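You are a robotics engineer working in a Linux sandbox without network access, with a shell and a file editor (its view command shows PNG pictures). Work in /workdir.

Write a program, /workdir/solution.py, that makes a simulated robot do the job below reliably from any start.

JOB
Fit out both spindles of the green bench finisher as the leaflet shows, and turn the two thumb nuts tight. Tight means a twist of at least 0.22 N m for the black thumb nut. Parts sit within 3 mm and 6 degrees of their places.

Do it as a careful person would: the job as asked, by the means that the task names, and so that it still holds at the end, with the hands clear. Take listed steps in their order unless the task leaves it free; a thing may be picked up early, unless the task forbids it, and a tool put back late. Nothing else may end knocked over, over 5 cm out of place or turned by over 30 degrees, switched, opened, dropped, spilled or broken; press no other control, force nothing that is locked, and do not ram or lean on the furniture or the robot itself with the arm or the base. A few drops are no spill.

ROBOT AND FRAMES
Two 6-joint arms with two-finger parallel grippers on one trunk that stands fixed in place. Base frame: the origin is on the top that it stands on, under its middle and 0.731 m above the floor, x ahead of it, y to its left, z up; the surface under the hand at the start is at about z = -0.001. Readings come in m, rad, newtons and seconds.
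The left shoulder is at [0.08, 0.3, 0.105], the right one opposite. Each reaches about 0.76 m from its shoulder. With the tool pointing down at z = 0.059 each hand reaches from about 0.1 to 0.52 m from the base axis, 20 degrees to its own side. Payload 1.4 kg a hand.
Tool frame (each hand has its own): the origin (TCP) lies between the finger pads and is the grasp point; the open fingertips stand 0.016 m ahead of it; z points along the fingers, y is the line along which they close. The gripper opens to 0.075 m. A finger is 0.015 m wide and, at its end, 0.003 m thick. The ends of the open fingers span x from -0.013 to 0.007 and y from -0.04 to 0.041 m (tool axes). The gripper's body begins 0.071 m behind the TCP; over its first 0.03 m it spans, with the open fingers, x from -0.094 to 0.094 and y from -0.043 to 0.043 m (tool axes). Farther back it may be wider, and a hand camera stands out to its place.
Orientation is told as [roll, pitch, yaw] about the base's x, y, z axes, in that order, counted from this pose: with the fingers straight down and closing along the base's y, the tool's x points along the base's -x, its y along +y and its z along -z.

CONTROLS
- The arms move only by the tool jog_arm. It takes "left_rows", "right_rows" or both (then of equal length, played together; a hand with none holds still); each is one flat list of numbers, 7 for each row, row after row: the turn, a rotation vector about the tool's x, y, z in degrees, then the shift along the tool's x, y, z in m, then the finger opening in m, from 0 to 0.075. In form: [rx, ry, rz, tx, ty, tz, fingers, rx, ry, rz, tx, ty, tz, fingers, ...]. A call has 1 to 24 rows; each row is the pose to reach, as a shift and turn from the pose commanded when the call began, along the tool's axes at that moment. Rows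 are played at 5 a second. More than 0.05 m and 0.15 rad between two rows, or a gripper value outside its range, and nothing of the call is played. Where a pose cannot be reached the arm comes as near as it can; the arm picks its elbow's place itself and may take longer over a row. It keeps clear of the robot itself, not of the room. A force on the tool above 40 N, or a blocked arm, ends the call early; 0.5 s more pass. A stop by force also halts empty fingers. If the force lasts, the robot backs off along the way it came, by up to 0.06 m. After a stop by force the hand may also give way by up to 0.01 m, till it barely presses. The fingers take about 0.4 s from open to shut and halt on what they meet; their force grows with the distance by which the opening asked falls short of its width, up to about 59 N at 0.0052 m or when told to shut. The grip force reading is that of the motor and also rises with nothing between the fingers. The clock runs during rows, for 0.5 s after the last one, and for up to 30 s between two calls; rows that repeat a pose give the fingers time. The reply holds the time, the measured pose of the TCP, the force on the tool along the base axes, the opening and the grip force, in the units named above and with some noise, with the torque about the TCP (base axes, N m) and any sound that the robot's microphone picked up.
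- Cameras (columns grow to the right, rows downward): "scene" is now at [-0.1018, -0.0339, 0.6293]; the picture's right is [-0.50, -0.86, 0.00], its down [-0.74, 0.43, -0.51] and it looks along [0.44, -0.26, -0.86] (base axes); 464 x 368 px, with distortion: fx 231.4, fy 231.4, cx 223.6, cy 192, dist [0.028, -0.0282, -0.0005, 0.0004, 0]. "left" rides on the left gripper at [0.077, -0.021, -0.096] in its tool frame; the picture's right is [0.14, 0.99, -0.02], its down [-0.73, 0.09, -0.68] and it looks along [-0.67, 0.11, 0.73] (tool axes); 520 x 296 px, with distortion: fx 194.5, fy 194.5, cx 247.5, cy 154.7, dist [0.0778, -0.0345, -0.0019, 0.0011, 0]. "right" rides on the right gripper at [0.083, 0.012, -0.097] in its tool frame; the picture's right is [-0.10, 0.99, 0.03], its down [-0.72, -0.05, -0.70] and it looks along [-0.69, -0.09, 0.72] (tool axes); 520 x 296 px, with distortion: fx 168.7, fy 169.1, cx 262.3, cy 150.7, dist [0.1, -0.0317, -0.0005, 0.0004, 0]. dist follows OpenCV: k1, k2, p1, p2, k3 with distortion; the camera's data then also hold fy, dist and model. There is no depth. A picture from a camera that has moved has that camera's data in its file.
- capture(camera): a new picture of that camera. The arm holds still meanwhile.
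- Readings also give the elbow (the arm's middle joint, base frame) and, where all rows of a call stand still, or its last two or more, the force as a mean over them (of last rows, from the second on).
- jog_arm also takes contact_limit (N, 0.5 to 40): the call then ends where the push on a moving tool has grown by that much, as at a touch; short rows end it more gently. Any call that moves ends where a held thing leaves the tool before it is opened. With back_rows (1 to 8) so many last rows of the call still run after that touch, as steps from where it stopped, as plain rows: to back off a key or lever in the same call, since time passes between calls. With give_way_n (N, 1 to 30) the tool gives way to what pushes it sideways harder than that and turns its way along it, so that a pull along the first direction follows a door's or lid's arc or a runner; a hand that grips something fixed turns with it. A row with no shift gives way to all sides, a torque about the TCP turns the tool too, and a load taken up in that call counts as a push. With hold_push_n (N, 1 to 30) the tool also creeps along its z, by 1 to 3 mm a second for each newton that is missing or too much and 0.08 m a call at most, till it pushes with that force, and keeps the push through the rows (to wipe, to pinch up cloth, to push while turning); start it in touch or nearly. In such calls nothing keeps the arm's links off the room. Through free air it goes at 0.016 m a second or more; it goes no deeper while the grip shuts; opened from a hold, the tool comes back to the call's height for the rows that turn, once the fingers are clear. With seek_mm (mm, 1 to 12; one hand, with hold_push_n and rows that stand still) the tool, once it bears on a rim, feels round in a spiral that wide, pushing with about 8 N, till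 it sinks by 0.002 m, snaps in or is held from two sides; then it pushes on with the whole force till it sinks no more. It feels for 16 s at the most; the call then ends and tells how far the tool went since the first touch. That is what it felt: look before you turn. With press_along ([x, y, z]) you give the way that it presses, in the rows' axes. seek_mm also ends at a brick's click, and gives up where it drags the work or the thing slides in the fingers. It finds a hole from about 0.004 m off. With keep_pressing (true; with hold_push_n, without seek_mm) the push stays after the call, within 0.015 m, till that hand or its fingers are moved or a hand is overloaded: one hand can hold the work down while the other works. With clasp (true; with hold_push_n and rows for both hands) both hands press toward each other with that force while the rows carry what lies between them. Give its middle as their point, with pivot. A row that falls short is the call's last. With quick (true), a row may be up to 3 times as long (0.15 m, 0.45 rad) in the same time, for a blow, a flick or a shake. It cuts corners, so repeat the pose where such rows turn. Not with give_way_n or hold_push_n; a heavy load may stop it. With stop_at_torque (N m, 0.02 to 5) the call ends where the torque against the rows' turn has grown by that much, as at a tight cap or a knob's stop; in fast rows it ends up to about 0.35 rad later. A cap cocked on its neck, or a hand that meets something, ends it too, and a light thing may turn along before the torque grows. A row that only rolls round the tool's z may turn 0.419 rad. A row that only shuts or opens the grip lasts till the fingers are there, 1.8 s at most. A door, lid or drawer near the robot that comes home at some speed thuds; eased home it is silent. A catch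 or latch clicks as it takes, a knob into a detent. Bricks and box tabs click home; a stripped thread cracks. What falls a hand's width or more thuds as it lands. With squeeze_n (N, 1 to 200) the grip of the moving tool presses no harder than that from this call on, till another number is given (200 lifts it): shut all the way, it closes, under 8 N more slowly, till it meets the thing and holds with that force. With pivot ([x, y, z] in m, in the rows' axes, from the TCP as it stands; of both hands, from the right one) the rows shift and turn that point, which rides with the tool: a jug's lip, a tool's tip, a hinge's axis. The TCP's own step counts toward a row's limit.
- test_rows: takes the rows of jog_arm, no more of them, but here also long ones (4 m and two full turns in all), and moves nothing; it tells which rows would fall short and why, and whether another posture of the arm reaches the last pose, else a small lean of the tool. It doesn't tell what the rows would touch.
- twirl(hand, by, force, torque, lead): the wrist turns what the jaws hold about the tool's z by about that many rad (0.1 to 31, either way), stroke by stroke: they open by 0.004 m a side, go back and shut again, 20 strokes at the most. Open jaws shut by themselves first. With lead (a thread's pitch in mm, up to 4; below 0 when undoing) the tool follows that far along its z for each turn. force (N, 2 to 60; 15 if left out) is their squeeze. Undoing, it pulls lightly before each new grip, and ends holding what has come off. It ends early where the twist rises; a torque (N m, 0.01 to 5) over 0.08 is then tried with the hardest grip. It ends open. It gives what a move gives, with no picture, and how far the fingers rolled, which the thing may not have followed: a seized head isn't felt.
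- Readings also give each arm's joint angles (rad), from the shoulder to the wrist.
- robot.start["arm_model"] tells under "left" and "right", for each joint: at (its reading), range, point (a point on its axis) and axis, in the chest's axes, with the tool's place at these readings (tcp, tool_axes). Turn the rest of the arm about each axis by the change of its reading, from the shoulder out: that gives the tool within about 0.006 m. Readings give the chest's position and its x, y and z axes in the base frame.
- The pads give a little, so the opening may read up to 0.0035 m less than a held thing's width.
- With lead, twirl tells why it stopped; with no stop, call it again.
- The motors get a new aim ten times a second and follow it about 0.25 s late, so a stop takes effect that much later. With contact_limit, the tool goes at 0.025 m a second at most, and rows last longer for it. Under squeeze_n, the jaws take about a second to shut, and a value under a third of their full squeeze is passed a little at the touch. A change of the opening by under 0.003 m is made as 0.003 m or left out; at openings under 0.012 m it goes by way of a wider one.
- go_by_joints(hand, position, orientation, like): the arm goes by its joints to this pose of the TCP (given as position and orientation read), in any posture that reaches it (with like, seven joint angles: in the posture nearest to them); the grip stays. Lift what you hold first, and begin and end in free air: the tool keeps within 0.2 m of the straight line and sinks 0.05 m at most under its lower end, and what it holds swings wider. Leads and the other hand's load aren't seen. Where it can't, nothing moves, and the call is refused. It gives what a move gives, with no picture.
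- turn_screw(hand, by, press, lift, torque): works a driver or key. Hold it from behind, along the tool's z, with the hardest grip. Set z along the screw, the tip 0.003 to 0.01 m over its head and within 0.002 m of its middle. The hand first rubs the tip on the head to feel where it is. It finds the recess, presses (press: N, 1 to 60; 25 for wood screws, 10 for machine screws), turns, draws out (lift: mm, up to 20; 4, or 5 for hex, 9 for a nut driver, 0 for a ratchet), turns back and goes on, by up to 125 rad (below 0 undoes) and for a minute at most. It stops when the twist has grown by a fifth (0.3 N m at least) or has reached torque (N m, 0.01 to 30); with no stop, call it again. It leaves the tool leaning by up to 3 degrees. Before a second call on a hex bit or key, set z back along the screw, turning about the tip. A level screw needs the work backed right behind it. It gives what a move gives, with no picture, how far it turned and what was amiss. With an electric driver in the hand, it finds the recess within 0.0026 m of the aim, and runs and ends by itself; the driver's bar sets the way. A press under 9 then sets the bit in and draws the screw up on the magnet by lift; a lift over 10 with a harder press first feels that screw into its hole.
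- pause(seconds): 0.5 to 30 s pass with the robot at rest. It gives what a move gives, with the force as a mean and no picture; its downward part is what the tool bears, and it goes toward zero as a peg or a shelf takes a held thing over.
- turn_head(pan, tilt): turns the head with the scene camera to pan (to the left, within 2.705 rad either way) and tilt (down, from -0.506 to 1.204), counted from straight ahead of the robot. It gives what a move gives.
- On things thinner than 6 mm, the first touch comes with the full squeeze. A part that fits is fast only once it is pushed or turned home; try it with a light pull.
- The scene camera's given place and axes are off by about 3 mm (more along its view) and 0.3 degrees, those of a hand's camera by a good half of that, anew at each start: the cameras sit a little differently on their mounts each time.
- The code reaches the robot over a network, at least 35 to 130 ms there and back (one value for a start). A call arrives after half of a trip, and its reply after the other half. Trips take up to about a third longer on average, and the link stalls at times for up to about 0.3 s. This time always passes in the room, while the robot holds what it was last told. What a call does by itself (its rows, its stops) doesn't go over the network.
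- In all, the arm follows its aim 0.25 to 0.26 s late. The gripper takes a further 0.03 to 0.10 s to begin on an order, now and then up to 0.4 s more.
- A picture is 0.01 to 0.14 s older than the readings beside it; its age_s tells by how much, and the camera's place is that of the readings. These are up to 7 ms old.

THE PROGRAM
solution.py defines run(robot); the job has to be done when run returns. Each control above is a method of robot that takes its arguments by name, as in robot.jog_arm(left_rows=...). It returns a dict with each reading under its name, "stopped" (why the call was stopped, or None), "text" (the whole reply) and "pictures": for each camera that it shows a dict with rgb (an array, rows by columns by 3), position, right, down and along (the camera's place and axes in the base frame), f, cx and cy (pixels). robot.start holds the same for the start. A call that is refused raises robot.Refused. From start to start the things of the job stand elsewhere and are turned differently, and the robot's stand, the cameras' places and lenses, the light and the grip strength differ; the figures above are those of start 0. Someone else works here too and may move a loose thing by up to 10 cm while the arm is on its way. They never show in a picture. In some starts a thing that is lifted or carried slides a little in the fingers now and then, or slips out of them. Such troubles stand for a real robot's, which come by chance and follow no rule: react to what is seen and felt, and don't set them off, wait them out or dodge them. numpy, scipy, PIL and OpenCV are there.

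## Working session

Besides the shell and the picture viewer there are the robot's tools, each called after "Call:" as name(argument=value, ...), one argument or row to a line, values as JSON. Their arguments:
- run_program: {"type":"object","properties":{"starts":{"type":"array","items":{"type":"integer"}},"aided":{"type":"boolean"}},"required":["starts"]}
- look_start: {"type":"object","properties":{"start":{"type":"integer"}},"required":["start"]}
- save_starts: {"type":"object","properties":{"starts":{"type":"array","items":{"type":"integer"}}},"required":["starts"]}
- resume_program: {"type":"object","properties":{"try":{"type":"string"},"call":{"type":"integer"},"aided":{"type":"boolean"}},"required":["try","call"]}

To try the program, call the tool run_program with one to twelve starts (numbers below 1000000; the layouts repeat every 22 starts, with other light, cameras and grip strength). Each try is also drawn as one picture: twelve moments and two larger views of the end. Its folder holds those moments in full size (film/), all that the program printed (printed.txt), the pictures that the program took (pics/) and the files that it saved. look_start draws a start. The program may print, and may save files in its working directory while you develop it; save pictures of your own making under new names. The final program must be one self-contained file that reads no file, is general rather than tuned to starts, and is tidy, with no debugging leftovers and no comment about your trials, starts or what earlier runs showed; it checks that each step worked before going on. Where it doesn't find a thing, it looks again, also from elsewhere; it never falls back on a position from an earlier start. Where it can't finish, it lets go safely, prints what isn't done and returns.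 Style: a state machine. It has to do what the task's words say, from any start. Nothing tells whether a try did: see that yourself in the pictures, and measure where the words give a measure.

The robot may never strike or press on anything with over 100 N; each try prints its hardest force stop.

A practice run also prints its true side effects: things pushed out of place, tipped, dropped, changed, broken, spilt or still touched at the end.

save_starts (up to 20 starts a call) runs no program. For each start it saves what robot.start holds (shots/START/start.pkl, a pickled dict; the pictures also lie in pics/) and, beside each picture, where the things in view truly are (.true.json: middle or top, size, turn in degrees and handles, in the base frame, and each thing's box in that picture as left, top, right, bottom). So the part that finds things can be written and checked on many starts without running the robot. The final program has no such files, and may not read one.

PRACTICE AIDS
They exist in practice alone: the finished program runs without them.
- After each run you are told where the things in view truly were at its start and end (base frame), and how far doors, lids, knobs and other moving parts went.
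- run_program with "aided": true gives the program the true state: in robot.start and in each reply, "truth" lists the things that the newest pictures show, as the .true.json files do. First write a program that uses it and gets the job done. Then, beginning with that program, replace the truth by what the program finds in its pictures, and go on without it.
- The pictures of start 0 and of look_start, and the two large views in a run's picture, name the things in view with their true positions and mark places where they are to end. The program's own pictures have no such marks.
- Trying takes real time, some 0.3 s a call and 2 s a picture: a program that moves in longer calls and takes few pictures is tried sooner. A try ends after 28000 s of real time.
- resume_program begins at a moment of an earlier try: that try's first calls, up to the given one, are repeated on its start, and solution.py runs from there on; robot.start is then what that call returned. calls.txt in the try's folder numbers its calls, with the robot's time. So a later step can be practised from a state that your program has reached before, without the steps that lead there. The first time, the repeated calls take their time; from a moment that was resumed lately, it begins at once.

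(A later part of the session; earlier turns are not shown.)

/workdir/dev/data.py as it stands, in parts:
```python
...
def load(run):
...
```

```bash
cd /workdir; cat src/b_parts.py; ls runs/044_start5013 | head -80; cat dev/t67.py; cat dev/lib.py; cat dev/lay.py
```

```text
def trace(view, points, normals, tangents, reach):
    """Where the sharpest edge lies along each normal, and how clearly it runs along the tangent (0 to 1)."""
    steps = np.linspace(-reach, reach, 17)
    colours = view.sample(points[:, None] + normals[:, None] * steps[:, None])
    slope = norm(ndimage.gaussian_filter1d(colours, 1.2, axis=1, order=1, mode="nearest"), axis=2)
    rows, peak = np.arange(len(points)), slope[:, 1:-1].argmax(axis=1) + 1
    before, at, after = (slope[rows, peak + k] for k in (-1, 0, 1))
    offset = steps[peak] + reach / 8 * np.clip(0.5 * (after - before) / np.maximum(2 * at - before - after, 1e-6), -1, 1)
    edge, step = points + normals * offset[:, None], 0.7 * view.grain(points[0])
    near = view.sample(edge + step * np.array([normals, -normals, tangents, -tangents]))
    across, along = np.sum((near[::2] - near[1::2]) ** 2, axis=2)
    noise = 0.08 * (near.mean(axis=(0, 2)) + 20)
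    return offset, view.shows(edge) * np.maximum(across - along, 0) / (across + along + noise ** 2)


def fit_outline(view, points, normals, rounds=(2.5, 1.5)):
    """The level shift that lays an outline on the picture's edges, and how well each point then fits."""
    shift, grain = np.zeros(3), view.grain(points[0])
    terms = np.column_stack([normals[:, :2], np.ones(len(points))])
    for reach in rounds:
        offset, distinct = trace(view, points + shift, normals, np.cross(UP, normals), reach * max(grain, 0.0012))
        step = np.zeros(3)
        for width in (2.0, 1.0, 0.6, 0.4, 0.4):
            weight = distinct / (1 + ((terms @ step - offset) / (width * grain)) ** 2)
            step = np.linalg.solve(terms.T * weight @ terms + np.diag([0.1, 0.1, 2.0]), terms.T * weight @ offset)
        shift[:2] += step[:2]
    step[2] = np.clip(step[2], -0.4 * grain, 0.4 * grain)
    return shift, distinct * np.exp(-((terms @ step - offset) / (0.4 * grain + 0.0005)) ** 2)


def fit_rings(view, centre, radii, rounds=(2.5, 1.5)):
    """The middle of concentric level circles near `centre`, and how well each circle shows."""
    normals = np.tile(spokes(40), (len(radii), 1))
    points = centre + normals * np.repeat(radii, 40)[:, None]
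    shift, fit = fit_outline(view, points, normals, rounds)
    shown = view.shows(points + shift).reshape(-1, 40).sum(axis=1)
    return centre + shift, fit.reshape(-1, 40).sum(axis=1) / np.maximum(shown, 20)


def tone(colours):
    """Colours as brightness, red against green, and yellow against blue, on a log scale."""
    return np.log(colours + 12.0) @ np.array([[1 / 3, 1, 0.5], [1 / 3, -1, 0.5], [1 / 3, 0, -1]], np.float32)


# ---------------------------------------------------------------- the parts

# Sizes in m, before the common scale of the set. `face` is the radius of the top face that shows round the
# hole, `grip` the radius and `wall` the height of what the fingers can hold, `tread` the width of the outer rim.
# The tones are counted from the tone of the table round the part: of the top face and of the side (or the
# bristles), each as (lowest, highest), and of the rim where it faces up. A `squeeze` in N may narrow it by `give`.
Kind = namedtuple("Kind", "name radius height hole face grip wall tread top side rim squeeze give", defaults=[35, 0.0055])
WOOD = ((-0.05, 0.2, 0.35), (0.45, 0.42, 0.68))
RUBBER = ((-0.65, 0.02, 0.02), (-0.1, 0.12, 0.18))
FLANGE = Kind("flange", 0.019, 0.010, 0.0062, 0.019, 0.019, 0.010, 0.010,
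              ((-0.12, 0.0, 0.02), (0.55, 0.12, 0.2)), ((-0.5, -0.02, 0.0), (0.3, 0.1, 0.15)), (0.05, 0.06, 0.1))
SPACER = Kind("spacer", 0.0125, 0.015, 0.0062, 0.0125, 0.0125, 0.015, 0.015,
              ((-0.4, -0.45, -0.8), (0.3, -0.08, -0.27)), ((-1.4, -0.6, -0.9), (0.1, -0.05, -0.15)), (-0.25, -0.35, -0.6))
RED_DRUM = Kind("red drum", 0.026, 0.032, 0.0062, 0.025, 0.026, 0.032, 0.032,
                RUBBER, ((-1.4, 0.25, 0.1), (-0.1, 0.9, 0.6)), (-0.25, 0.85, 0.4), 18, 0.012)
YELLOW_DRUM = Kind("yellow drum", 0.021, 0.028, 0.0062, 0.0195, 0.021, 0.028, 0.028,
                   RUBBER, ((-0.9, 0.1, 0.4), (0.3, 0.35, 1.4)), (-0.2, 0.25, 1.25), 18, 0.012)
BRASS_DISC = Kind("brass disc", 0.0215, 0.016, 0.0062, 0.0215, 0.0215, 0.016, 0.016,
                  ((-0.7, 0.05, 0.6), (0.5, 0.4, 1.7)), ((-1.2, 0.12, 0.6), (0.3, 0.38, 1.7)), (-0.7, 0.3, 1.05))
BLACK_BRUSH = Kind("black brush", 0.040, 0.036, 0.0062, 0.018, 0.018, 0.013, 0.014,
                   WOOD, ((-1.6, 0.0, -0.02), (-0.5, 0.13, 0.12)), (-1.1, 0.06, 0.05))
BROWN_BRUSH = Kind("brown brush", 0.040, 0.036, 0.0062, 0.018, 0.018, 0.013, 0.014,
                   WOOD, ((-1.2, 0.25, 0.3), (-0.3, 0.47, 0.55)), (-0.75, 0.33, 0.33))
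MOP = Kind("mop", 0.027, 0.020, 0.0062, 0.027, 0.027, 0.020, 0.020,
           ((0.4, 0.02, 0.0), (1.1, 0.11, 0.16)), ((-0.3, 0.0, 0.0), (1.0, 0.11, 0.2)), (0.6, 0.07, 0.12), 12, 0.012)
NUT = Kind("thumb nut", 0.017, 0.018, 0.005, 0.017, 0.017, 0.018, 0.012,
           ((-1.0, 0.0, -0.03), (-0.2, 0.11, 0.1)), ((-1.7, -0.06, -0.06), (-0.45, 0.07, 0.08)), (-0.78, 0.06, 0.06))
KINDS = (FLANGE, SPACER, RED_DRUM, YELLOW_DRUM, BRASS_DISC, BLACK_BRUSH, BROWN_BRUSH, MOP, NUT)
GREY = (FLANGE, BLACK_BRUSH, NUT)

# The leaflet's steps: a part and its spindle (0 is the left one, for sanding; 1 the right one, for polishing).
SIDES = ("left", "right")
STEPS = ((FLANGE, 0), (FLANGE, 1), (BLACK_BRUSH, 1), (RED_DRUM, 0), (MOP, 1), (SPACER, 0), (SPACER, 1),
         (YELLOW_DRUM, 0), (BROWN_BRUSH, 1), (SPACER, 0), (BRASS_DISC, 0), (FLANGE, 0), (FLANGE, 1),
         (NUT, 0), (NUT, 1))

CELL = 0.002
PLAN = lattice(np.arange(-0.02, 0.72, CELL), np.arange(-0.84, 0.44, CELL), [0.0])


def area_round(place, radius):
    return norm((PLAN - place)[..., :2], axis=2) < radius


def tone_at(view, points):
    """The middle tone at those points that a view shows, counted from the table's."""
    shown = view.shows(points)
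    return np.median(tone(view.sample(points[shown])), axis=0) - view.table_tone if shown.sum() > 2 else np.full(3, np.nan)


def tone_misfit(seen, bounds):
    return np.nansum(((seen - np.clip(seen, *bounds)) / [0.25, 0.1, 0.15]) ** 2)


def face_tone(view, top, kind, scale, share=0.5):
    """The tone of a top face, at this share of the way from its hole to its edge."""
    return tone_at(view, top + spokes(32) * (kind.hole + share * (kind.face - kind.hole)) * scale)


def tone_match(view, top, kind, scale):
    """How well the colours round `top` suit a kind of part, from 0 to 1."""
    ways = spokes(32)
    around = tone_at(view, top + (ways * (kind.radius + 0.012) - UP * kind.height / 2) * scale)
    light = np.clip(np.nan_to_num(around), -0.6, 0.3) * [1, 0, 0]
    misfit = tone_misfit(face_tone(view, top, kind, scale) - light, kind.top)
    if kind.grip < kind.radius:
        misfit += tone_misfit(tone_at(view, top + (ways * 0.77 * kind.radius - UP * kind.wall) * scale) - light, kind.side)
    else:
        rim = top + ways[np.argsort(ways @ (top - view.position))[:10]] * (kind.radius - 0.0008) * scale
        sight = view.position - rim[0]
        wall_pixels = kind.height * (sight @ unit(rim[0] - top)) / sight[2] / view.grain(top)
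        wall = [tone_at(view, rim - UP * share * kind.height * scale) - light for share in (0.0, 0.4)]
        misfit += np.clip(wall_pixels / 4, 0.05, 1) * min(12, *(tone_misfit(seen, kind.side) for seen in wall))
    return np.exp(-0.5 * misfit)


def ring_finder(view, grid, usable):
    """A function that scores, for a radius, how well a ring of edges runs round each point of a level grid."""
    cell = norm(grid[1, 0] - grid[0, 0])
    flat = cv2.GaussianBlur(np.log(view.sample(grid) + 15), (0, 0), 0.8)
    across, along = cv2.Sobel(flat, -1, 1, 0) / 8, cv2.Sobel(flat, -1, 0, 1) / 8
    a, b, c = (across * across).mean(axis=2), (along * along).mean(axis=2), (across * along).mean(axis=2)
    straight, slanted = (usable * field / (a + b + 0.02 ** 2) for field in (a - b, 2 * c))

    def ring(radius):
        radius = radius / cell
        y, x = np.mgrid[-int(radius + 3):int(radius + 4), -int(radius + 3):int(radius + 4)]
        weight = np.exp(-0.5 * ((np.hypot(x, y) - radius) / 0.7) ** 2)
        kernel = weight / weight.sum() * np.exp(2j * np.arctan2(y, x))
        return cv2.filter2D(straight, -1, kernel.real.copy()) + cv2.filter2D(slanted, -1, kernel.imag.copy())

    return ring


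def ring_candidates(view, grid, usable, scale):
    """Places on a level grid that have two concentric rings of edges round them."""
    ring = ring_finder(view, grid, usable)
    hole = np.maximum(ring(0.0048 * scale), ring(0.0063 * scale))
    rim = np.max([ring(radius * scale) for radius in np.arange(0.0125, 0.03, 0.0015)], axis=0)
    score = np.maximum(hole, 0) * rim * usable
    return grid[(score == ndimage.maximum_filter(score, 13)) & (score > 0.12)]


def find_close(view, top, kind, scale, reach, rises):
    """Finds a part's top face near `top` in a close view, at one of some levels; returns its middle and a score."""
    steps = np.arange(-1, 1, 0.0006 / (kind.face * scale + reach + 0.003)) * (kind.face * scale + reach + 0.003)
    grid = top + lattice(steps, steps, [0.0])
    ring, near = ring_finder(view, grid, view.shows(grid)), norm(grid - top, axis=2) < reach
    best = (top, -1.0)
    for rise in rises:
        zoom = scale * (view.position[2] - top[2]) / (view.position[2] - top[2] - rise)
        score = near * (0.35 * ring(kind.hole * zoom) + 0.65 * ring(kind.face * zoom)) - 5 * abs(rise)
        if score.max() > best[1]:
            peak = tuple(slice(max(k - 1, 0), k + 2) for k in np.unravel_index(score.argmax(), score.shape))
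            weight = np.maximum(score[peak] - 0.7 * score.max(), 1e-9)
            best = view.slide(np.tensordot(weight, grid[peak]) / weight.sum(), top[2] + rise), score.max()
    return best


def judge(view, point, table, scale):
    """For each kind of part that may lie on the line of sight through `point`: its score and its top's middle."""
    verdicts = {}
    for kind in KINDS:
        top = view.slide(point, table + kind.height * scale)
        if tone_match(view, top, kind, scale) > 0.05:
            top, (hole, face) = fit_rings(view, top, np.array([kind.hole, kind.face]) * scale)
            verdicts[kind] = (hole ** 0.35 * face ** 0.65 * tone_match(view, top, kind, scale), top)
    return verdicts


def tread_outline(view, centres, yaws, kind, scale, share=1.0):
    """Points round the treads of parts on their rims, whose axes point toward `yaws`: six for each side."""
    square = spokes(24) @ rot(2, 5 * np.pi / 24)
    across, along, _ = share * square.T / np.abs(square).max(axis=1)
    local = np.column_stack([across * kind.radius, np.sqrt(1 - across ** 2) * kind.radius, along * kind.tread / 2])
    axes = rot(2, yaws)[..., 0]
    aside = unit(np.cross(axes, view.position - centres))
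    return centres[..., None, :] + scale * local @ np.stack([aside, np.cross(aside, axes), axes], axis=-2)


def find_on_rim(view, area, kind, table, scale):
    """Where in an area of the PLAN a part of this kind most likely stands on its rim: a score, its middle and its yaw.

    The tread's outline is fitted to the clearest blobs of its tone. Grey treads are told from shadows by their hue.
    """
    grid = PLAN + UP * (table + kind.radius * scale)
    contrast = np.multiply(kind.rim, [0.01 if kind in GREY else 1, 1, 1])
    bounds = kind.rim + np.outer([-1, 1], [0.3, 0.03, 0.06] + np.abs(kind.rim) * [0.1, 0.4, 0.4])
    like = cv2.GaussianBlur(tone(view.rgb) @ unit(contrast), (0, 0), 0.6)
    slope = np.dstack(np.gradient(like)[::-1])
    slope *= view.free[..., None] / np.hypot(norm(slope, axis=2, keepdims=True), 0.06 * norm(contrast) + 0.015)
    plan = view.read(like, grid + UP * 0.7 * kind.radius, interpolation=cv2.INTER_LINEAR, borderMode=cv2.BORDER_REPLICATE)
    blob = -ndimage.gaussian_laplace(plan, 0.4 * np.sqrt(kind.radius * kind.tread) / CELL)
    peaks = (blob == ndimage.maximum_filter(blob, 7)) & area & view.shows(grid) & (unit(view.position - grid)[..., 2] > 0.6)
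    trials = lattice(*[np.arange(-0.009, 0.0091, 0.0012)] * 2, np.arange(0, np.pi, 0.13)).reshape(-1, 3)
    found = [(0.0, grid[0, 0], 0.0)]
    for peak in grid[peaks][np.argsort(-blob[peaks])[:12]]:
        outlines = tread_outline(view, peak + trials * [1, 1, 0], trials[:, 2], kind, scale)
        pixels = view.project(outlines)
        tangents = unit(np.roll(pixels, 1, axis=1) - np.roll(pixels, -1, axis=1))
        rise = (view.read(slope, outlines, interpolation=cv2.INTER_LINEAR) @ [1, 1j]) * (tangents @ [1, -1j])
        sides = np.maximum(rise.imag - 0.5 * np.abs(rise.real), -0.2).reshape(-1, 4, 6).mean(axis=2)
        fit = 0.7 * sides.mean(axis=1) + 0.3 * sides.min(axis=1)
        centre, yaw = peak + trials[fit.argmax()] * [1, 1, 0], trials[fit.argmax(), 2]
        seen = tone_at(view, tread_outline(view, centre, yaw, kind, scale, 0.5))
        found.append((fit.max() * np.exp(-0.5 * tone_misfit(seen, bounds)), centre, yaw))
    return max(found, key=lambda one: one[0])


calls.txt
film
film.png
job1103.pkl
job38.pkl
job635.pkl
job652.pkl
job663.pkl
kept.pkl
log.pkl
out.txt
pics
printed.txt
seen.png
solution.py
import pickle,numpy as np,sys
np.set_printoptions(precision=1,suppress=True,linewidth=200)
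L=pickle.load(open(f'/workdir/runs/{sys.argv[1]}/log.pkl','rb'))
for i in range(int(sys.argv[2]),int(sys.argv[3])):
    n,k,r,t=L[i]
    if n=='jog_arm': print(i,t,r['_fn'][-4:-2],np.array(r['right_position'])*1e3,round(r['right_width']*1e3),r['right_ft_force'],'last row',np.array(k.get('right_rows',[0]*7)[-7:])*[1,1,1,1e3,1e3,1e3,1e3],r['stopped'], [x for x in r['text'].split('\n') if not x.startswith(('left_','right_','clock','chest','head'))])
    else: print(i,n,r['text'][:130] if n=='test_rows' else '')
import os;os.environ['OMP_NUM_THREADS']=os.environ['OPENBLAS_NUM_THREADS']='1'
import glob
for _f in sorted(glob.glob('/workdir/src/*.py'))+['/workdir/dev/data.py','/workdir/dev/harness.py']: exec(compile(open(_f).read(),_f,'exec'))
exec(open('/workdir/dev/sheet.py').read().split("if __name__")[0])
cv2.setNumThreads(1)
exec(open('dev/lib.py').read())
TN={**{k:v for k,v in NAMES.items()},'black thumb nut':'thumb nut'}
def laydata(runs=('031',)):
    D=[]
    for d in sorted(sum([glob.glob(f'runs/{n}_start*') for n in runs],[])):
        for k in restore(d+'/kept.pkl'):
            if k[0]!='view' or not k[2]: continue
            _,view,truth,table,scale,known=k
            T=[(kind_named(TN[t['name']]),np.array(t['centre']),t['tilt'],np.radians(t['yaw']+90)) for t in truth if t['name'] in TN]
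            D.append((d[-4:],view,T,table,scale,known))
    return D
def crop(v,c,half=28,zoom=3,text='',pts=None):
    c0=np.clip(v.project(c).round().astype(int),half,np.array(v.rgb.shape[1::-1])-half)-half
    im=cv2.resize(v.rgb[c0[1]:c0[1]+2*half,c0[0]:c0[0]+2*half],None,fx=zoom,fy=zoom,interpolation=cv2.INTER_CUBIC)
    if pts is not None:
        for u in v.project(pts).reshape(-1,2): cv2.circle(im,tuple(((u-c0+.5)*zoom).astype(int).tolist()),0,(255,0,255),-1)
    cv2.putText(im,str(text),(2,11),0,.4,(255,255,0),1);return im
```

```bash
cd /workdir; cat > dev/t77.py <<'EOF'
import pickle,numpy as np,sys,cv2
L=pickle.load(open(f'/workdir/runs/{sys.argv[1]}/log.pkl','rb'))
ims=[]
for i in range(int(sys.argv[2]),int(sys.argv[3])):
    n,k,r,t=L[i]
    if n=='capture':
        for c,p in r['pictures'].items():
            im=np.array(p['rgb'])[...,::-1].copy()
            im=cv2.resize(im,(520,296))
            cv2.putText(im,f'{i} {c} {t}',(4,14),0,.5,(0,255,255),1); ims.append(im)
while len(ims)%3: ims.append(0*ims[0])
cv2.imwrite('/workdir/v/caps.png',np.vstack([np.hstack(ims[i:i+3]) for i in range(0,len(ims),3)]))
print(len(ims))
EOF
python3 dev/t77.py 044_start5013 177 380; python3 dev/t67.py 044_start5013 177 215 | cut -c1-230
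```

```text
9
177 capture 
178 pick ['travel', 'follow'] [ 294.3 -243.9  167.9] 75 [4.0, -0.8, 2.5] last row [  13.2  -18.1 -108.4  -65.6 -114.7   64.9   75. ] None ["right joints allow a turn about the tool's z of: [1.571, -2.793]"]
179 test_rows every row is in reach
180 pick ['travel', 'follow'] [ 287.4 -270.2  124. ] 75 [3.6, 0.2, 2.1] last row [  20.5    0.9 -108.2   -1.2  -32.3   36.3   75. ] None ["right joints allow a turn about the tool's z of: [3.316, -1.047]"]
181 test_rows every row is in reach
182 pick ['travel', 'follow'] [ 299.3 -223.4   81.3] 75 [1.0, -1.0, 2.3] last row [  0.1  12.2 -76.6 -54.   14.3  41.9  75. ] None ["right joints allow a turn about the tool's z of: [4.363, 0.0]"]
183 capture 
184 test_rows every row is in reach
185 pick ['pick', 'follow'] [ 299.7 -223.7   52.6] 72 [-0.8, 0.0, 3.6] last row [  0.4  -2.    0.6 -18.9  -1.1  26.   71.3] None ["right joints allow a turn about the tool's z of: [4.363, 0.0]"]
186 test_rows every row is in reach
187 pick ['settle', 'nudge'] [ 300.2 -222.6   54.1] 72 [1.2, 4.4, 1.0] last row [ 1.6  0.6  1.   4.1 -1.2 -6.  71.3] None ["right joints allow a turn about the tool's z of: [4.363, 0.0]"]
188 test_rows every row is in reach
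189 pick ['pick', 'follow'] [ 298.6 -222.1   10.4] 72 [0.7, 0.7, 2.5] last row [ -1.2  -0.6  -1.7 -27.1  -2.5  40.3  71.3] None ["right joints allow a turn about the tool's z of: [4.363, 0.0]"]
190 test_rows every row is in reach
191 pick ['settle', 'nudge'] [ 300.  -221.    11.1] 72 [2.1, 3.4, -0.6] last row [ 1.7  0.6  1.   4.6 -2.6 -6.  71.3] None ["right joints allow a turn about the tool's z of: [4.363, 0.0]"]
192 test_rows every row is in reach
193 pick ['settle', 'nudge'] [ 299.8 -220.5   11.3] 72 [2.6, 2.2, -1.2] last row [ 0.2  0.1  1.9  0.5  1.  -0.7 71.3] None ["right joints allow a turn about the tool's z of: [4.189, 0.0]"]
194 test_rows every row is in reach
195 pick ['drive', 'pick'] [ 299.9 -220.8   12. ] 52 [0.3, 2.1, 0.7] last row [0. 0. 0. 0. 0. 0. 0.] None ["right joints allow a turn about the tool's z of: [4.189, 0.0]"]
196 test_rows every row is in reach
197 pick ['back_out', 'follow'] [ 298.1 -224.3   83.3] 51 [-1.1, -1.6, -4.5] last row [ -1.6   1.7  -1.4  46.6   6.4 -67.6   0. ] None ["right joints allow a turn about the tool's z of: [4.363, 0.0]"]
198 test_rows every row is in reach
199 carry ['travel', 'follow'] [ 381.4 -184.3  242.7] 50 [-9.3, -3.8, 0.6] last row [ -0.7  -2.3   3.1 132.1 -83.9 -93.3   0. ] None ["right joints allow a turn about the tool's z of: [1.047, 0.0]"]
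200 capture 
201 thread ['settle', 'nudge'] [ 383.9 -182.9  243. ] 50 [-8.9, -6.6, 0.8] last row [  1.    0.3  -0.5  -2.7 -11.1   0.4   0. ] None ["right joints allow a turn about the tool's z of: [1.222, 0.0]"]
202 thread ['settle', 'nudge'] [ 383.8 -182.8  242.7] 50 [-6.4, -3.5, 6.8] last row [-0.9 -1.4 -0.8 -7.6  2.2  6.6  0. ] None ["right joints allow a turn about the tool's z of: [1.396, 0.0]"]
203 thread ['settle', 'nudge'] [ 383.5 -182.6  242.4] 50 [-4.8, -1.7, 8.5] last row [ 0.1 -0.9 -0.1 -3.3 -0.4  1.8  0. ] None ["right joints allow a turn about the tool's z of: [1.396, 0.0]"]
204 thread ['settle', 'nudge'] [ 383.5 -182.6  242.4] 50 [-3.6, -0.6, 9.5] last row [ 0.  -0.   0.  -0.1 -0.1  0.   0. ] None ["right joints allow a turn about the tool's z of: [1.396, 0.0]"]
205 thread ['settle', 'nudge'] [ 383.6 -182.6  242.3] 50 [-3.2, -1.9, 9.3] last row [0. 0. 0. 0. 0. 0. 0.] None ["right joints allow a turn about the tool's z of: [1.396, 0.0]"]
206 thread ['take_aim', 'nudge'] [ 383.6 -182.7  242.3] 50 [-4.9, -1.8, 6.3] last row [-0.7 -0.4 -0.4 -1.7  3.   0.3  0. ] None ["right joints allow a turn about the tool's z of: [1.222, 0.0]"]
207 thread ['take_aim', 'nudge'] [ 383.7 -182.7  242.2] 50 [-4.1, 0.1, 9.6] last row [-0.   0.  -0.  -0.   0.2 -0.   0. ] None ["right joints allow a turn about the tool's z of: [1.222, 0.0]"]
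208 thread ['take_aim', 'nudge'] [ 383.6 -182.7  242.2] 50 [-3.3, -1.6, 9.0] last row [ 0.   0.   0.   0.  -0.1 -0.   0. ] None ["right joints allow a turn about the tool's z of: [1.222, 0.0]"]
209 thread ['take_aim', 'nudge'] [ 383.7 -182.7  242.1] 50 [-4.0, -1.0, 9.0] last row [-0.  0. -0.  0.  0. -0.  0.] None ["right joints allow a turn about the tool's z of: [1.222, 0.0]"]
210 thread ['take_aim', 'nudge'] [ 383.7 -182.7  242.1] 50 [-4.5, -1.8, 9.5] last row [ 0.   0.   0.   0.  -0.1 -0.   0. ] None ["right joints allow a turn about the tool's z of: [1.222, 0.0]"]
211 thread ['take_aim', 'nudge'] [ 383.7 -182.7  242.1] 50 [-4.2, -0.8, 8.3] last row [0. 0. 0. 0. 0. 0. 0.] None ["right joints allow a turn about the tool's z of: [1.222, 0.0]"]
212 thread ['dip', 'follow'] [ 387.6 -183.6  241.5] 50 [-6.9, -5.6, 9.3] last row [-1.5 -0.7 -0.8 -3.5 -4.1  9.6  0. ] None ["right joints allow a turn about the tool's z of: [1.222, 0.0]"]
213 thread ['back_out', 'follow'] [ 384.  -182.4  245.6] 50 [2.8, 3.7, 3.0] last row [  2.4   3.2   2.9  14.8  35.9 -31.6   0. ] None ["right joints allow a turn about the tool's z of: [1.047, 0.0]"]
214 thread ['settle', 'nudge'] [ 393.8 -170.8  244.5] 50 [-3.6, -4.3, -3.7] last row [ -0.1   1.8  -1.    6.8 -23.2  -0.    0. ] None ["right joints allow a turn about the tool's z of: [0.698, 0.0]"]
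```

View /workdir/v/caps.png

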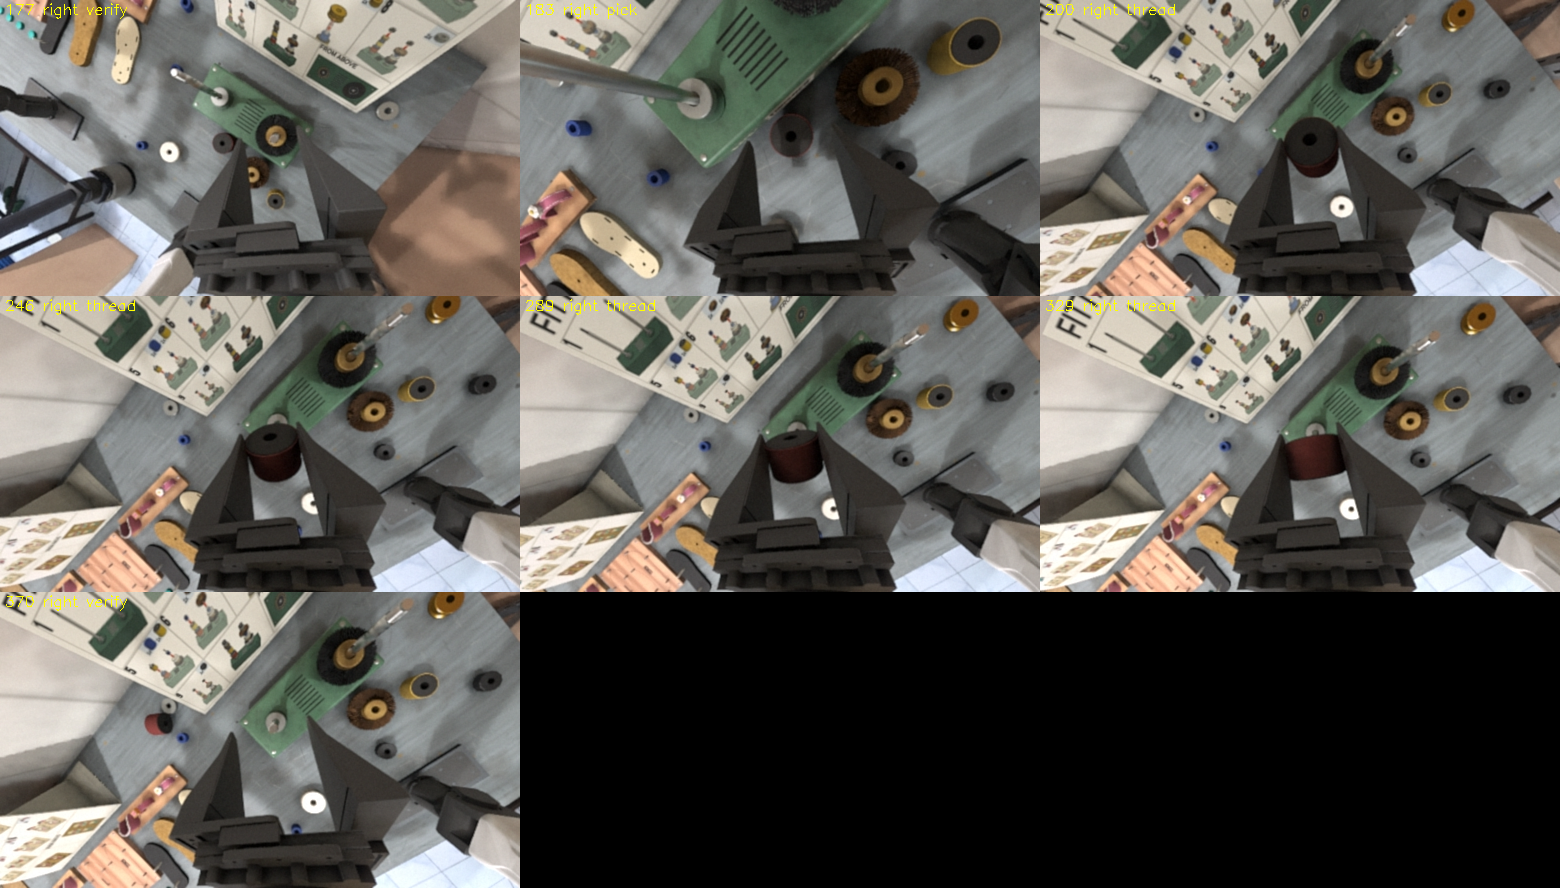

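```bash
cd /workdir; cat src/d_arm.py
```

```text
# ---------------------------------------------------------------- moving an arm

WIDE = 0.075
AMPLE = 0.03
SHOULDER, ELBOW = 1, 2
LEVERS = np.array([0.45, 0.45, 0.4, 0.33, 0.33, 0.3])


class Load(namedtuple("Load", "kind top axis")):
    """A part in the fingers, with the middle of its top face and its upward axis in tool axes."""

    @property
    def lean(self):
        return np.arctan2(-self.axis[0], -self.axis[2])


class Trouble(Exception):
    """A step did not work as planned."""


class Arm:
    """Drives one soft arm by its joint angles, making up for the joints' friction."""

    FRICTION = np.array([0.006, 0.021, 0.018, 0.024, 0.018, 0.017])

    def __init__(self, robot, hand):
        self.robot, self.hand = robot, hand
        self.rig = Rig(robot.start, hand)
        self.chain = self.rig.chain
        self.q = self.aim = self.chain.inverse(*read_pose(robot.start, hand))
        self.opening, self.width = WIDE, robot.start[hand + "_width"]
        self.sense = np.zeros(6)
        self.rest = self.chain.posture([0.3 if hand == "left" else -0.1, 0.19, 0.26, 0, 0.5, 0])
        self.load = None
        self.twist = 0.0
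        self.aim_known = self.surveyed = False

    def pose(self):
        return self.rig.pose(self.q, self.sense)

    def place_of(self, point, q=None):
        position, turn = self.rig.pose(self.q if q is None else q, self.sense)
        return position + turn @ point

    def reach(self, point, place, turn):
        """The angles that bring a point in tool axes to a place, with these tool axes."""
        return self.rig.angles(place - apply(turn, point), turn)

    def azimuth(self, place):
        return np.arctan2(place[1] - self.chain.base[1], place[0] - self.chain.base[0])

    def rows(self, aims):
        """Joint angles in the form that the robot takes."""
        (origin, axes), (position, turn) = self.chain.forward(self.aim), self.chain.forward(aims)
        numbers = [np.degrees(rotvec(axes.T @ turn)), (position - origin) @ axes, np.full(len(aims), self.opening)]
        return {self.hand + "_rows": np.column_stack(numbers).ravel().tolist()}

    def in_short_steps(self, aims):
        """The same way, with no step longer than a row may be."""
        position, turn = self.chain.forward(aims)
        cuts = np.maximum(norm(np.diff(position, axis=0), axis=1) / 0.046,
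                          norm(rotvec(turn[1:] @ turn[:-1].transpose(0, 2, 1)), axis=1) / 0.14).astype(int)
        pieces = [np.linspace(a, b, count + 2)[1:] for a, b, count in zip(aims, aims[1:], cuts)]
        return self.in_short_steps(np.vstack([aims[0], *pieces])) if cuts.any() else aims

    def stand_off(self, aims):
        """The robot bars some poses of a folded arm: moves these outward by the least that it accepts."""
        if aims[:, ELBOW].max() < 1.85:
            return aims
        position, turn = self.chain.forward(aims)
        for _ in range(10):
            barred = re.search(r"short: row ([\d, ]+) \(.*robot's body", self.robot.test_rows(**self.rows(aims))["text"])
            if not barred:
                break
            rows = [int(number) - 1 for number in barred[1].split(",")]
            position[rows] += 0.002 * rot(2, aims[rows, 0])[..., 0]
            aims, self.aim_known = self.chain.inverse(position, turn), False
        return aims

    def play(self, aims, opening=None, **options):
        """Commands these joint angles one after the other; returns why the robot stopped, if it did."""
        if np.isnan(aims).any():
            raise Trouble(f"the {self.hand} arm is too short")
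        self.opening = self.opening if opening is None else float(np.clip(opening, 0, WIDE))
        aims = np.vstack([self.aim, np.clip(aims, self.chain.low + 0.004, self.chain.high - 0.004)])
        aims = self.in_short_steps(aims)[1:]
        for first in range(0, len(aims), 24):
            rows = self.stand_off(aims[first:first + 24])
            reply = self.robot.jog_arm(**self.rows(rows), **options)
            q = self.chain.inverse(*read_pose(reply, self.hand))
            far = np.ptp(np.vstack([self.aim, rows]), axis=0) > 4 * self.FRICTION
            self.sense = np.clip(np.where(far, rows[-1] - q, self.sense * 0.003 + q - self.q) / 0.003, -1, 1)
            self.q, self.width = q, reply[self.hand + "_width"]
            self.twist = reply[self.hand + "_wrist_torque"][2]
            self.aim = rows[-1]
            if reply["stopped"] or "out of reach" in reply["text"]:
                self.aim, self.aim_known = q, False
                return reply["stopped"] or "short of its aim"
        return None

    def renew_aim(self):
        """After a stop the commanded pose is only roughly known: commands the present one anew, if there is room."""
        if not self.aim_known:
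            position, turn = self.chain.forward(self.q)
            with contextlib.suppress(self.robot.Refused):
                reply = self.robot.go_by_joints(hand=self.hand, position=position.tolist(),
                                                orientation=Rotation.from_matrix(turn @ DOWN).as_euler("xyz").tolist())
                self.aim, self.aim_known = self.q, not reply["stopped"]
                self.q = self.chain.inverse(*read_pose(reply, self.hand))

    def leading(self, path):
        """The commands that drag the joints along a path against their friction."""
        aims, aim, expected = [], self.aim, self.q
        for q in path:
            moving = np.abs(q - expected) > 0.002
            aim = np.where(moving, q + np.sign(q - expected) * self.FRICTION, aim)
            expected = np.where(moving, q, expected)
            aims.append(aim)
        return aims

    def command(self, aims, opening=None):
        stopped = self.play(aims, opening)
        if stopped:
            raise Trouble(f"the {self.hand} arm was {stopped}")

    def follow(self, path, opening=None):
        self.command(self.leading([*path, path[-1]]), opening)

    def lift(self, height):
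        """Raises the hand straight up from wherever it is, leaning it outward as far as its wrist needs."""
        position, turn = self.chain.forward(self.q)
        path = [self.q]
        while position[2] < height:
            position = position + UP * 0.01
            q = self.chain.inverse(position, turn)
            while q[3] > self.chain.high[3] - 0.04:
                tip = rot(2, q[0]) @ rot(1, -0.01) @ rot(2, -q[0])
                pivot = np.array([*position[:2], max(0.19, position[2])])
                position, turn = pivot + tip @ (position - pivot), tip @ turn
                q = self.chain.inverse(position, turn)
            path.append(q)
        self.follow(path)

    def nudge(self, change, least):
        """Moves the joints a little; a joint that sticks is pulled harder at each try."""
        way = np.sign(change) * (np.abs(change) > least)
        pull = np.clip((self.aim - self.q) * way, 0.8 * self.FRICTION, 3 * self.FRICTION)
        if way.any():
            self.command([np.where(way, self.q + way * pull + change, self.aim)] * 2)

    def settle(self, goal, within=0.002, tries=5):
        """Corrects the joints in free air until the tool is where the angles `goal` put it."""
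        for _ in range(tries):
            if norm(self.chain.forward(goal)[0] - self.chain.forward(self.q)[0]) < within and np.abs(goal - self.q).max() < 0.02:
                break
            self.nudge(0.8 * (goal - self.q), [0.002, 0.004, 0.004, 0.006, 0.006, 0.01])

    def rates(self, point):
        """How fast a point in tool axes moves with each joint."""
        return (self.place_of(point, self.q + 1e-4 * np.eye(6)) - self.place_of(point)) / 1e-4

    def landing(self, point, level):
        """The angles at which a point in tool axes meets a nearby level when the shoulder alone moves."""
        return self.q + np.eye(6)[SHOULDER] * (level - self.place_of(point)[2]) / self.rates(point)[SHOULDER, 2]

    def dip(self, point, level):
        """Brings a point in tool axes to a nearby level by the shoulder alone, while friction holds the other joints."""
        rows = int(abs(level - self.place_of(point)[2]) / 0.003) + 2
        self.follow(np.linspace(self.q, self.landing(point, level), rows)[1:])

    def take_aim(self, point, target, within=0.0005):
        """Swings the wrist until a point in tool axes will land on `target`."""
        for _ in range(6):
            if norm(self.place_of(point, self.landing(point, target[2])) - target) < within:
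                break
            change = np.zeros(6)
            change[3:5] = np.linalg.solve(self.rates(point)[[3, 4, SHOULDER]].T, target - self.place_of(point))[:2]
            self.nudge(np.clip(0.7 * change, -0.04, 0.04), 2.5 * within)

    def grip(self, opening, **options):
        return self.play([self.aim] * 3, opening, **options)


class Planner:
    """Keeps an arm, and what it holds, clear of everything on the bench."""

    def __init__(self, bench, arms):
        self.bench, self.arms = bench, arms
        self.random = np.random.default_rng(0)

    def obstacles(self, arm, but_parts=(), but_side=None):
        """All that one arm has to keep clear of while the other one rests."""
        bench = self.bench
        found = [bench.body(), bench.leaflet, bench.rack, bench.clutter, *bench.bounds(),
                 Post(UP * 0.12, 0.058), Post(UP * 0.75, 0.035)]
        for other in self.arms.values():
            found.append(Box(other.chain.base * [1, 1, 0], np.eye(3), np.array([0.039, 0.106, 0.018])))
            if other is not arm:
                found += [Post(point + UP * 0.06, 0.08) for point in other.chain.skeleton(other.rest)[0]]
        for side in {0, 1} - {but_side}:
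            found += bench.stack(side) + [Post(bench.spindle(side), 0.008)]
        for part in bench.loose():
            if part not in but_parts:
                found += bench.shape(part.kind, bench.top(part))
        fallen = [part for part in bench.fallen if part.present and part not in but_parts]
        return found + [Post(bench.top(part), part.kind.radius) for part in fallen]

    def hand_spheres(self, arm, opening, load):
        """Spheres (x, y, z, radius) in tool axes that cover the gripper, its camera and its load."""
        camera = arm.rig.eye + arm.rig.eye_axes @ [0.007, 0.012, -0.016]
        points = gripper_clouds(opening)
        if load:
            rim = unit(np.cross(load.axis, spokes(16))) * self.bench.scale
            points += [load.top + rim * load.kind.radius - load.axis * load.kind.height * self.bench.scale * share
                       for share in (0.4, 1.0)]
        return np.vstack([np.pad(np.vstack(points), ((0, 0), (0, 1))), [[*camera, 0.022]],
                          np.linspace([-0.01, 0, -0.12, 0.009], [camera[0], camera[1], -0.12, 0.009], 7),
                          np.linspace([-0.08, -0.02, -0.1, 0.016], [-0.08, 0.02, -0.1, 0.016], 3),
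                          np.linspace([-0.044, 0, -0.11, 0.034], [-0.044, 0, -0.18, 0.034], 4)])

    @staticmethod
    def link_spheres(arm, q):
        """Middles of spheres of radius 0.04 along the upper arm, the cranked forearm and the wrist's motor."""
        shoulder, elbow, wrist, neck, _ = np.moveaxis(arm.chain.skeleton(q)[0], -2, 0)
        crank = elbow + rot(2, q[:, 0]) @ rot(1, q[:, 1:3].sum(axis=1)) @ [-0.055, 0, 0.014]
        motor = neck + rot(2, q[:, 0]) @ rot(1, q[:, 1:4].sum(axis=1)) @ [-0.07, 0, 0]
        corners = [shoulder, elbow, crank, wrist, neck, motor]
        return np.concatenate([np.linspace(a, b, count + 1, axis=1)[:, 1:]
                               for a, b, count in zip(corners, corners[1:], (5, 2, 6, 3, 3))], axis=1)[:, 2:]

    def clearance(self, arm, q, obstacles, opening=None, load=None):
        """For each row of joint angles, the least gap to the obstacles, counted up to AMPLE."""
        spheres = self.hand_spheres(arm, arm.width if opening is None else opening, load)
        q = np.nan_to_num(q)
        position, turn = arm.rig.pose(q)
        hand = position[:, None] + spheres[:, :3] @ turn.transpose(0, 2, 1)
        links = self.link_spheres(arm, q)
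        points = np.concatenate([hand, links], axis=1)
        radii = np.pad(spheres[:, 3], (0, links.shape[1]), constant_values=0.04)
        may_touch = np.pad(np.clip(spheres[:, 2] + 0.02, 0, 0.02), (0, links.shape[1]))
        gaps = np.minimum(points[..., 2] - self.bench.table + may_touch - radii, AMPLE)
        low = points[..., 2] - radii < self.bench.table + 0.045 + AMPLE
        low_points, low_radii = points[low], np.broadcast_to(radii, low.shape)[low]
        for obstacle in obstacles:
            near = obstacle.distance(points[:, ::-3]).min(axis=1) < AMPLE + 0.08
            if isinstance(obstacle, Post) and obstacle.top[2] < self.bench.table + 0.045 and near.any():
                gaps[low] = np.minimum(gaps[low], obstacle.distance(low_points) - low_radii)
            else:
                gaps[near] = np.minimum(gaps[near], obstacle.distance(points[near]) - radii)
        return np.minimum(gaps.min(axis=1), self.own_clearance(arm, q, spheres))

    @staticmethod
    def own_clearance(arm, q, spheres):
        """The gap between the hand and the space round its own foot and upper arm that the robot keeps it from."""
        joints, turn = arm.chain.skeleton(q)
        hand = joints[:, 4:] + spheres[:, :3] @ turn.transpose(0, 2, 1)
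        foot = Box(arm.chain.base * [1, 1, 0], np.eye(3), np.array([0.015, 0.083, 0.047])).distance(hand) - 0.021
        upper, reach = unit(joints[:, 1:2] - joints[:, :1]), hand - joints[:, :1]
        beside = norm(reach - upper * np.maximum(np.sum(reach * upper, axis=2, keepdims=True), 0), axis=2) - 0.042
        return np.min(np.minimum(foot, beside) - spheres[:, 3], axis=1)

    def level_ways(self, arm, goal):
        """Ways within the joints' ranges on which a load stays level, the shortest and lowest first."""
        first, last, count = arm.chain.polar(arm.q), arm.chain.polar(goal), 1500
        shares = np.sort(np.clip(self.random.uniform(-0.5, 1.5, (count, 3, 3)), 0, 1), axis=1)[..., [0, 0, 1, 2, 0, 0]]
        detours = self.random.normal([0, -0.01, 0.04, 0, 0, 0], [0.25, 0.06, 0.04, 0.2, 0, 0], (count, 3, 6))
        vias = shares * (last - first) + detours * np.linspace(0, 1, count)[:, None, None]
        corners = first + np.concatenate([0 * vias[:, :1], vias, 0 * vias[:, :1] + last - first], axis=1)
        polar = np.linspace(corners[:, :-1], corners[:, 1:], 8, axis=2).reshape(count, -1, 6)
        ways = arm.chain.posture(polar)
        slack = arm.chain.slack(ways)
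        good = slack.min(axis=1) >= min(0.02, slack[0, 0], slack[0, -1]) - 0.005
        cost = np.sum(norm(np.diff(ways[good], axis=1) * LEVERS, axis=2) * (0.15 + polar[good, 1:, 2]), axis=1)
        return ways[good][np.argsort(cost)[:400]]

    def any_ways(self, arm, goal):
        """Ways by the joints, with ever wider detours."""
        shares = np.sort(np.clip(self.random.uniform(-0.4, 1.4, (200, 2, 1)), 0.03, 0.97), axis=1)
        detours = self.random.normal([0, -0.5, -0.1, 0.1, 0, 0], [0.15, 0.3, 0.3, 0.3, 0.2, 0.3], (200, 2, 6))
        vias = arm.q + shares * (goal - arm.q) + detours * np.minimum(np.arange(200) / 30, 1)[:, None, None]
        vias = np.clip(vias, arm.chain.low + 0.03, arm.chain.high - 0.03)
        vias[..., SHOULDER] = np.maximum(vias[..., SHOULDER], -0.75)
        return [np.vstack([arm.q, pair, goal]) for pair in vias]

    def easier_ways(self, arm, known):
        """Ways near a known one that are shorter, or keep the load more level or just over the parts; the best first."""
        shares = np.linspace(0, 1, len(known))
        bumps = np.sin(np.pi * np.outer(shares, [1, 2, 3]))
        sag = np.linspace(known[0], known[-1], len(known)) - known
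        changes = bumps @ self.random.normal(0, 0.1, (200, 3, 6)) + sag * self.random.uniform(0, 0.6, (200, 1, 6))
        ways = known + changes * np.linspace(0, 1, 200)[:, None, None]
        ways[:, 1:-1] = np.clip(ways[:, 1:-1], arm.chain.low + 0.02, arm.chain.high - 0.02)
        position, turn = arm.chain.forward(ways[:, 1:])
        height, upright = position[..., 2], (turn @ arm.load.axis)[..., 2]
        risk = 0.1 + height ** 2 + 5 * np.maximum(0.085 - height, 0) - 0.08 * upright
        order = np.argsort(np.sum(norm(np.diff(ways, axis=1) * LEVERS, axis=2) * risk, axis=1))
        return ways[order[:order.argmin()]]

    def first_free(self, arm, ways, goal, opening, margin):
        """The first of these ways that keeps its margin, as rows of joint angles that are shorter where there is little room."""
        obstacles = self.obstacles(arm)
        ends = self.clearance(arm, np.array([arm.q, goal]), obstacles, opening, arm.load) - 0.003
        for corners in ways:
            lengths = np.cumsum(norm(np.diff(corners, axis=0, prepend=corners[:1]) * LEVERS, axis=1) + 1e-6)
            along = np.linspace(0, lengths[-1], int(lengths[-1] / 0.015) + 3)
            path = resample(corners, lengths, along)
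            wanted = np.minimum(margin, np.minimum(ends[0] + 0.08 * along, ends[1] + 0.08 * along[::-1]))
            if (self.clearance(arm, path[::5], obstacles, opening, arm.load) >= wanted[::5]).all():
                room = self.clearance(arm, path, obstacles, opening, arm.load)
                if (room >= wanted).all():
                    pace = np.clip(2 * ndimage.minimum_filter1d(room, 5), 0.012, 0.032 if arm.load else 0.045)
                    rows = np.cumsum(np.diff(along, prepend=0) / pace)
                    return list(resample(path, rows, np.linspace(0, rows[-1], int(rows[-1]) + 2)))
        return []

    def route(self, arm, goal, opening):
        """Joint angles, row by row, that lead freely to `goal`; a load is carried no higher than it has to be."""
        for ways, margin in itertools.product([self.level_ways, self.any_ways][not arm.load:], (0.022, 0.012)):
            rows = self.first_free(arm, ways(arm, goal), goal, opening, margin)
            if rows:
                for _ in range(8 if arm.load else 0):
                    rows = self.first_free(arm, self.easier_ways(arm, np.array(rows)), goal, opening, 0.022) or rows
                return rows[1:]
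        raise Trouble("no free way for the arm")

    def travel(self, arm, goal, opening=None):
        arm.renew_aim()
        arm.follow(self.route(arm, goal, opening), opening)
```

```bash
cd /workdir; cat dev/t76.py; cat dev/t72.py; cat dev/harness.py
```

```text
exec(open('dev/lib.py').read())
import re,time
H=[]
for d in sorted(glob.glob('runs/04[12]_start*'))[int(sys.argv[1])::6]:
    L=pickle.load(open(d+'/log.pkl','rb'))
    job=restore(sorted(glob.glob(d+'/job*.pkl'),key=lambda f:int(re.findall(r'job(\d+)',f)[0]))[-1])
    b=job.bench;b.stacks=([],[]);done=0
    for i,(n,k,r,t) in enumerate(L):
        if n=='capture' and t=='verify': b.stacks[STEPS[done][1]].append(STEPS[done][0]);done+=1
        if n!='jog_arm': continue
        hand='right' if 'right_rows' in k else 'left';arm=job.arms[hand]
        q=arm.chain.inverse(*read_pose(r,hand))
        if t=='pick': q0=q
        if t in('carry','set_down') and 'travel' in r['_fn'] and not r['stopped']:
            j=i+1
            while L[j][0]=='test_rows': j+=1
            if 'travel' in L[j][2]['_fn']: continue
            kind=STEPS[done][0];arm.q=q0;turn=arm.pose()[1];ax=unit(UP@turn*[1,0,1])
            arm.load=Load(kind,pinch(-.4)+ax*pinch_depth(kind,b.scale),ax);arm.width=2*kind.grip
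            t0=time.time()
            try: P,T=arm.chain.forward(np.array(job.planner.route(arm,q,None)))
            except Trouble: print('none',d,i);continue
            H.append((t=='carry',P[:,2].max(),len(P),P[:,2].sum(),-P[:,2].min(),np.arccos((T@ax)[:,2].min()),time.time()-t0))
H=np.array(H)
for c in(0,1): print(c,(H[:,0]==c).sum(),np.percentile(H[H[:,0]==c][:,1:],[50,75,90,97,100],axis=0).T.round(2).tolist(),H[H[:,0]==c].mean(0).round(3).tolist())
exec(open('dev/lib.py').read())
P=defaultdict(list);N=defaultdict(list)
SH=(.1,.2,.3,.5,.7,.85)
def meas(v,top,kind,scale):
    seen,score=find_close(v,top,kind,scale,.006,[0.])
    return [min(tone_misfit(tone_at(v,seen+spokes(32)*(kind.hole+(kind.face-kind.hole)*sh)*scale)+[s,0,0],kind.top) for s in (0,.25)) for sh in SH]
for d in sorted(glob.glob('runs/02[3-8]_start*')+glob.glob('runs/03[6-9]_start*')+glob.glob('runs/04[01]_start*')):
    try: K=restore(d+'/kept.pkl')
    except Exception as e: continue
    for k in K:
        if k[0]=='on' and len(k)==7:
            _,v,side,stack,tip,top,scale=k
            if '4008' in d and side==0 and len(stack)>=4: continue
            ks=[a for a,s in STEPS if s==side]
            kind=ks[len(stack)]
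            P[side,len(stack),kind.name].append(meas(v,top,kind,scale))
            if len(stack)+1<len(ks):
                nx=ks[len(stack)+1]
                t2=top+UP*nx.height*scale if nx!=NUT else top+UP*(TIP*scale+.011-(COLLAR+sum(a.height for a in ks[:-1]))*scale)
                N[side,len(stack)+1,nx.name].append(meas(v,t2,nx,scale))
for k in sorted(P):
    p=np.array(P[k]);n=np.array(N.get(k,[[0]*6]))
    print(k,'pos max',p.max(0).round(1).tolist(),'| neg min',n.min(0).round(1).tolist(),'neg 20%',np.percentile(n,20,axis=0).round(1).tolist())

import pickle, time, os, sys, copyreg, traceback
np.set_printoptions(precision=1, suppress=True, linewidth=200)
cv2.setNumThreads(1)
def kind_named(n): return [k for k in KINDS if k.name==n][0]
class _P(pickle.Pickler):
    def persistent_id(s,o):
        if isinstance(o,Rec): return ('robot',)
        if isinstance(o,Kind): return ('kind',o.name)
        if isinstance(o,type) and globals().get(o.__name__) is o and o.__name__!='Rotation': return ('cls',o.__name__)
class _U(pickle.Unpickler):
    robot=None
    def persistent_load(s,p): return s.robot if p[0]=='robot' else kind_named(p[1]) if p[0]=='kind' else globals()[p[1]]
def restore(path,robot=None):
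    u=_U(open(path,'rb'));u.robot=robot;return u.load()
class Rec:
    def __init__(s, robot):
        s.r=robot; s.start=robot.start; s.Refused=robot.Refused; s.log=[('start',{},robot.start,'')]; s.tag=''; s.n=0; s.seen=[]
    def __getattr__(s,n):
        f=getattr(s.r,n)
        def g(**k):
            r=f(**k); s.n+=1; r['_fn']=[x.name for x in traceback.extract_stack()[-6:-1]]
            s.log.append((n,k,r,s.tag)); return r
        return g
    def save(s):
        pickle.dump([(n,k,r if n in('capture','start') else {a:b for a,b in r.items() if a!='pictures'},t) for n,k,r,t in s.log],open('log.pkl','wb'))
    def mark(s,job,name):
        _P(open(f'job{s.n}.pkl','wb')).dump(job); print('== checkpoint',name,s.n)
def overlay(job,v,centre,rings,text,half=45,zoom=4):
    c=np.clip(v.project(centre).round().astype(int),half,np.array(v.rgb.shape[1::-1])-half)-half
    im=cv2.resize(v.rgb[c[1]:c[1]+2*half,c[0]:c[0]+2*half],None,fx=zoom,fy=zoom,interpolation=cv2.INTER_CUBIC)
    for (p,r),col in zip(rings,[(255,0,0),(0,255,0),(0,128,255),(255,255,0)]*3):
        for u in v.project(p+spokes(12)*r): cv2.circle(im,tuple(((u-c+.5)*zoom).astype(int).tolist()),1,col,-1)
    cv2.putText(im,str(text),(2,11),0,.4,(255,255,0),1);job.robot.seen.append(im)
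def save_seen(robot,cols=4):
    ims=robot.seen
    if not ims: return
    h=max(i.shape[0] for i in ims);w=max(i.shape[1] for i in ims);o=np.zeros((-(-len(ims)//cols)*h,cols*w,3),np.uint8)
    for k,i in enumerate(ims): o[k//cols*h:k//cols*h+i.shape[0],k%cols*w:k%cols*w+i.shape[1]]=i
    cv2.imwrite('seen.png',o[...,::-1])
def drive(robot,path=None,first='prepare',extra=None,stop=None,quiet=True):
    robot=Rec(robot);out=sys.stdout;sys.stdout=open('out.txt','w') if quiet else out
    try:
        if path: job=restore('/workdir/runs/%s/job%d.pkl'%path,robot);robot.n=path[1]
        else: job=Job(robot)
        import types;fresh=Job(types.SimpleNamespace(start=pickle.load(open('/workdir/shots/0/start.pkl','rb'))))
        for a,b in((job,fresh),(job.bench,fresh.bench),(job.arm,fresh.arm),(job.arms['left'],fresh.arms['left'])):
            for k,v in vars(b).items(): vars(a).setdefault(k,v)
        state=getattr(job,first) if first else None
        while state:
            robot.tag=state.__name__
            try: state=state()
            except (Trouble,ValueError,robot.Refused) as t:
                if isinstance(t,ValueError): traceback.print_exc(file=sys.stdout)
                print('TROUBLE',robot.n,end=' ');state=job.react(state,t);SUM.append(f'!{robot.n} {robot.tag}: {str(t)[4:70]}')
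                if job.troubles>16: raise
            if state is None or state.__name__=='choose':
                if state is None or robot.tag in('survey','recover'): _P(open(f'job{robot.n}.pkl','wb')).dump(job)
                print('@',robot.n,end=' ')
            if stop and stop(job): break
        if extra: extra(job,robot)
    except Exception: traceback.print_exc(file=sys.stdout);SUM.append(traceback.format_exc()[-300:]);_P(open(f'job{robot.n}.pkl','wb')).dump(job);print('@',robot.n)
    finally: sys.stdout.flush();sys.stdout=out;print('left',len(job.steps_left),job.slack_nut,*SUM,sep='; ');robot.save();save_seen(robot,6);_P(open('kept.pkl','wb')).dump(KEPT)
KEPT=[]
def keep(*a):
    import copy;KEPT.append([copy.copy(x) for x in a])
def TRUE(job,kind=None,side=None):
    r=job.robot.log[-1][2];p=job.arm.pose()[0]
    T=[t for t in r.get('truth',[]) if norm(np.array(t['centre'])-p)<.06 and kind.name.split()[-1] in t['name']]
    if not T: return ''
    t=min(T,key=lambda t:norm(np.array(t['centre'])-p));return (np.array(t['centre'])*1e3).round().astype(int).tolist(),t['tilt'],t['yaw']
SUM=[]
def DEBUG(*a): print(*[round(float(x),2) if isinstance(x,(float,np.floating)) else x for x in a if x is not None])
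```

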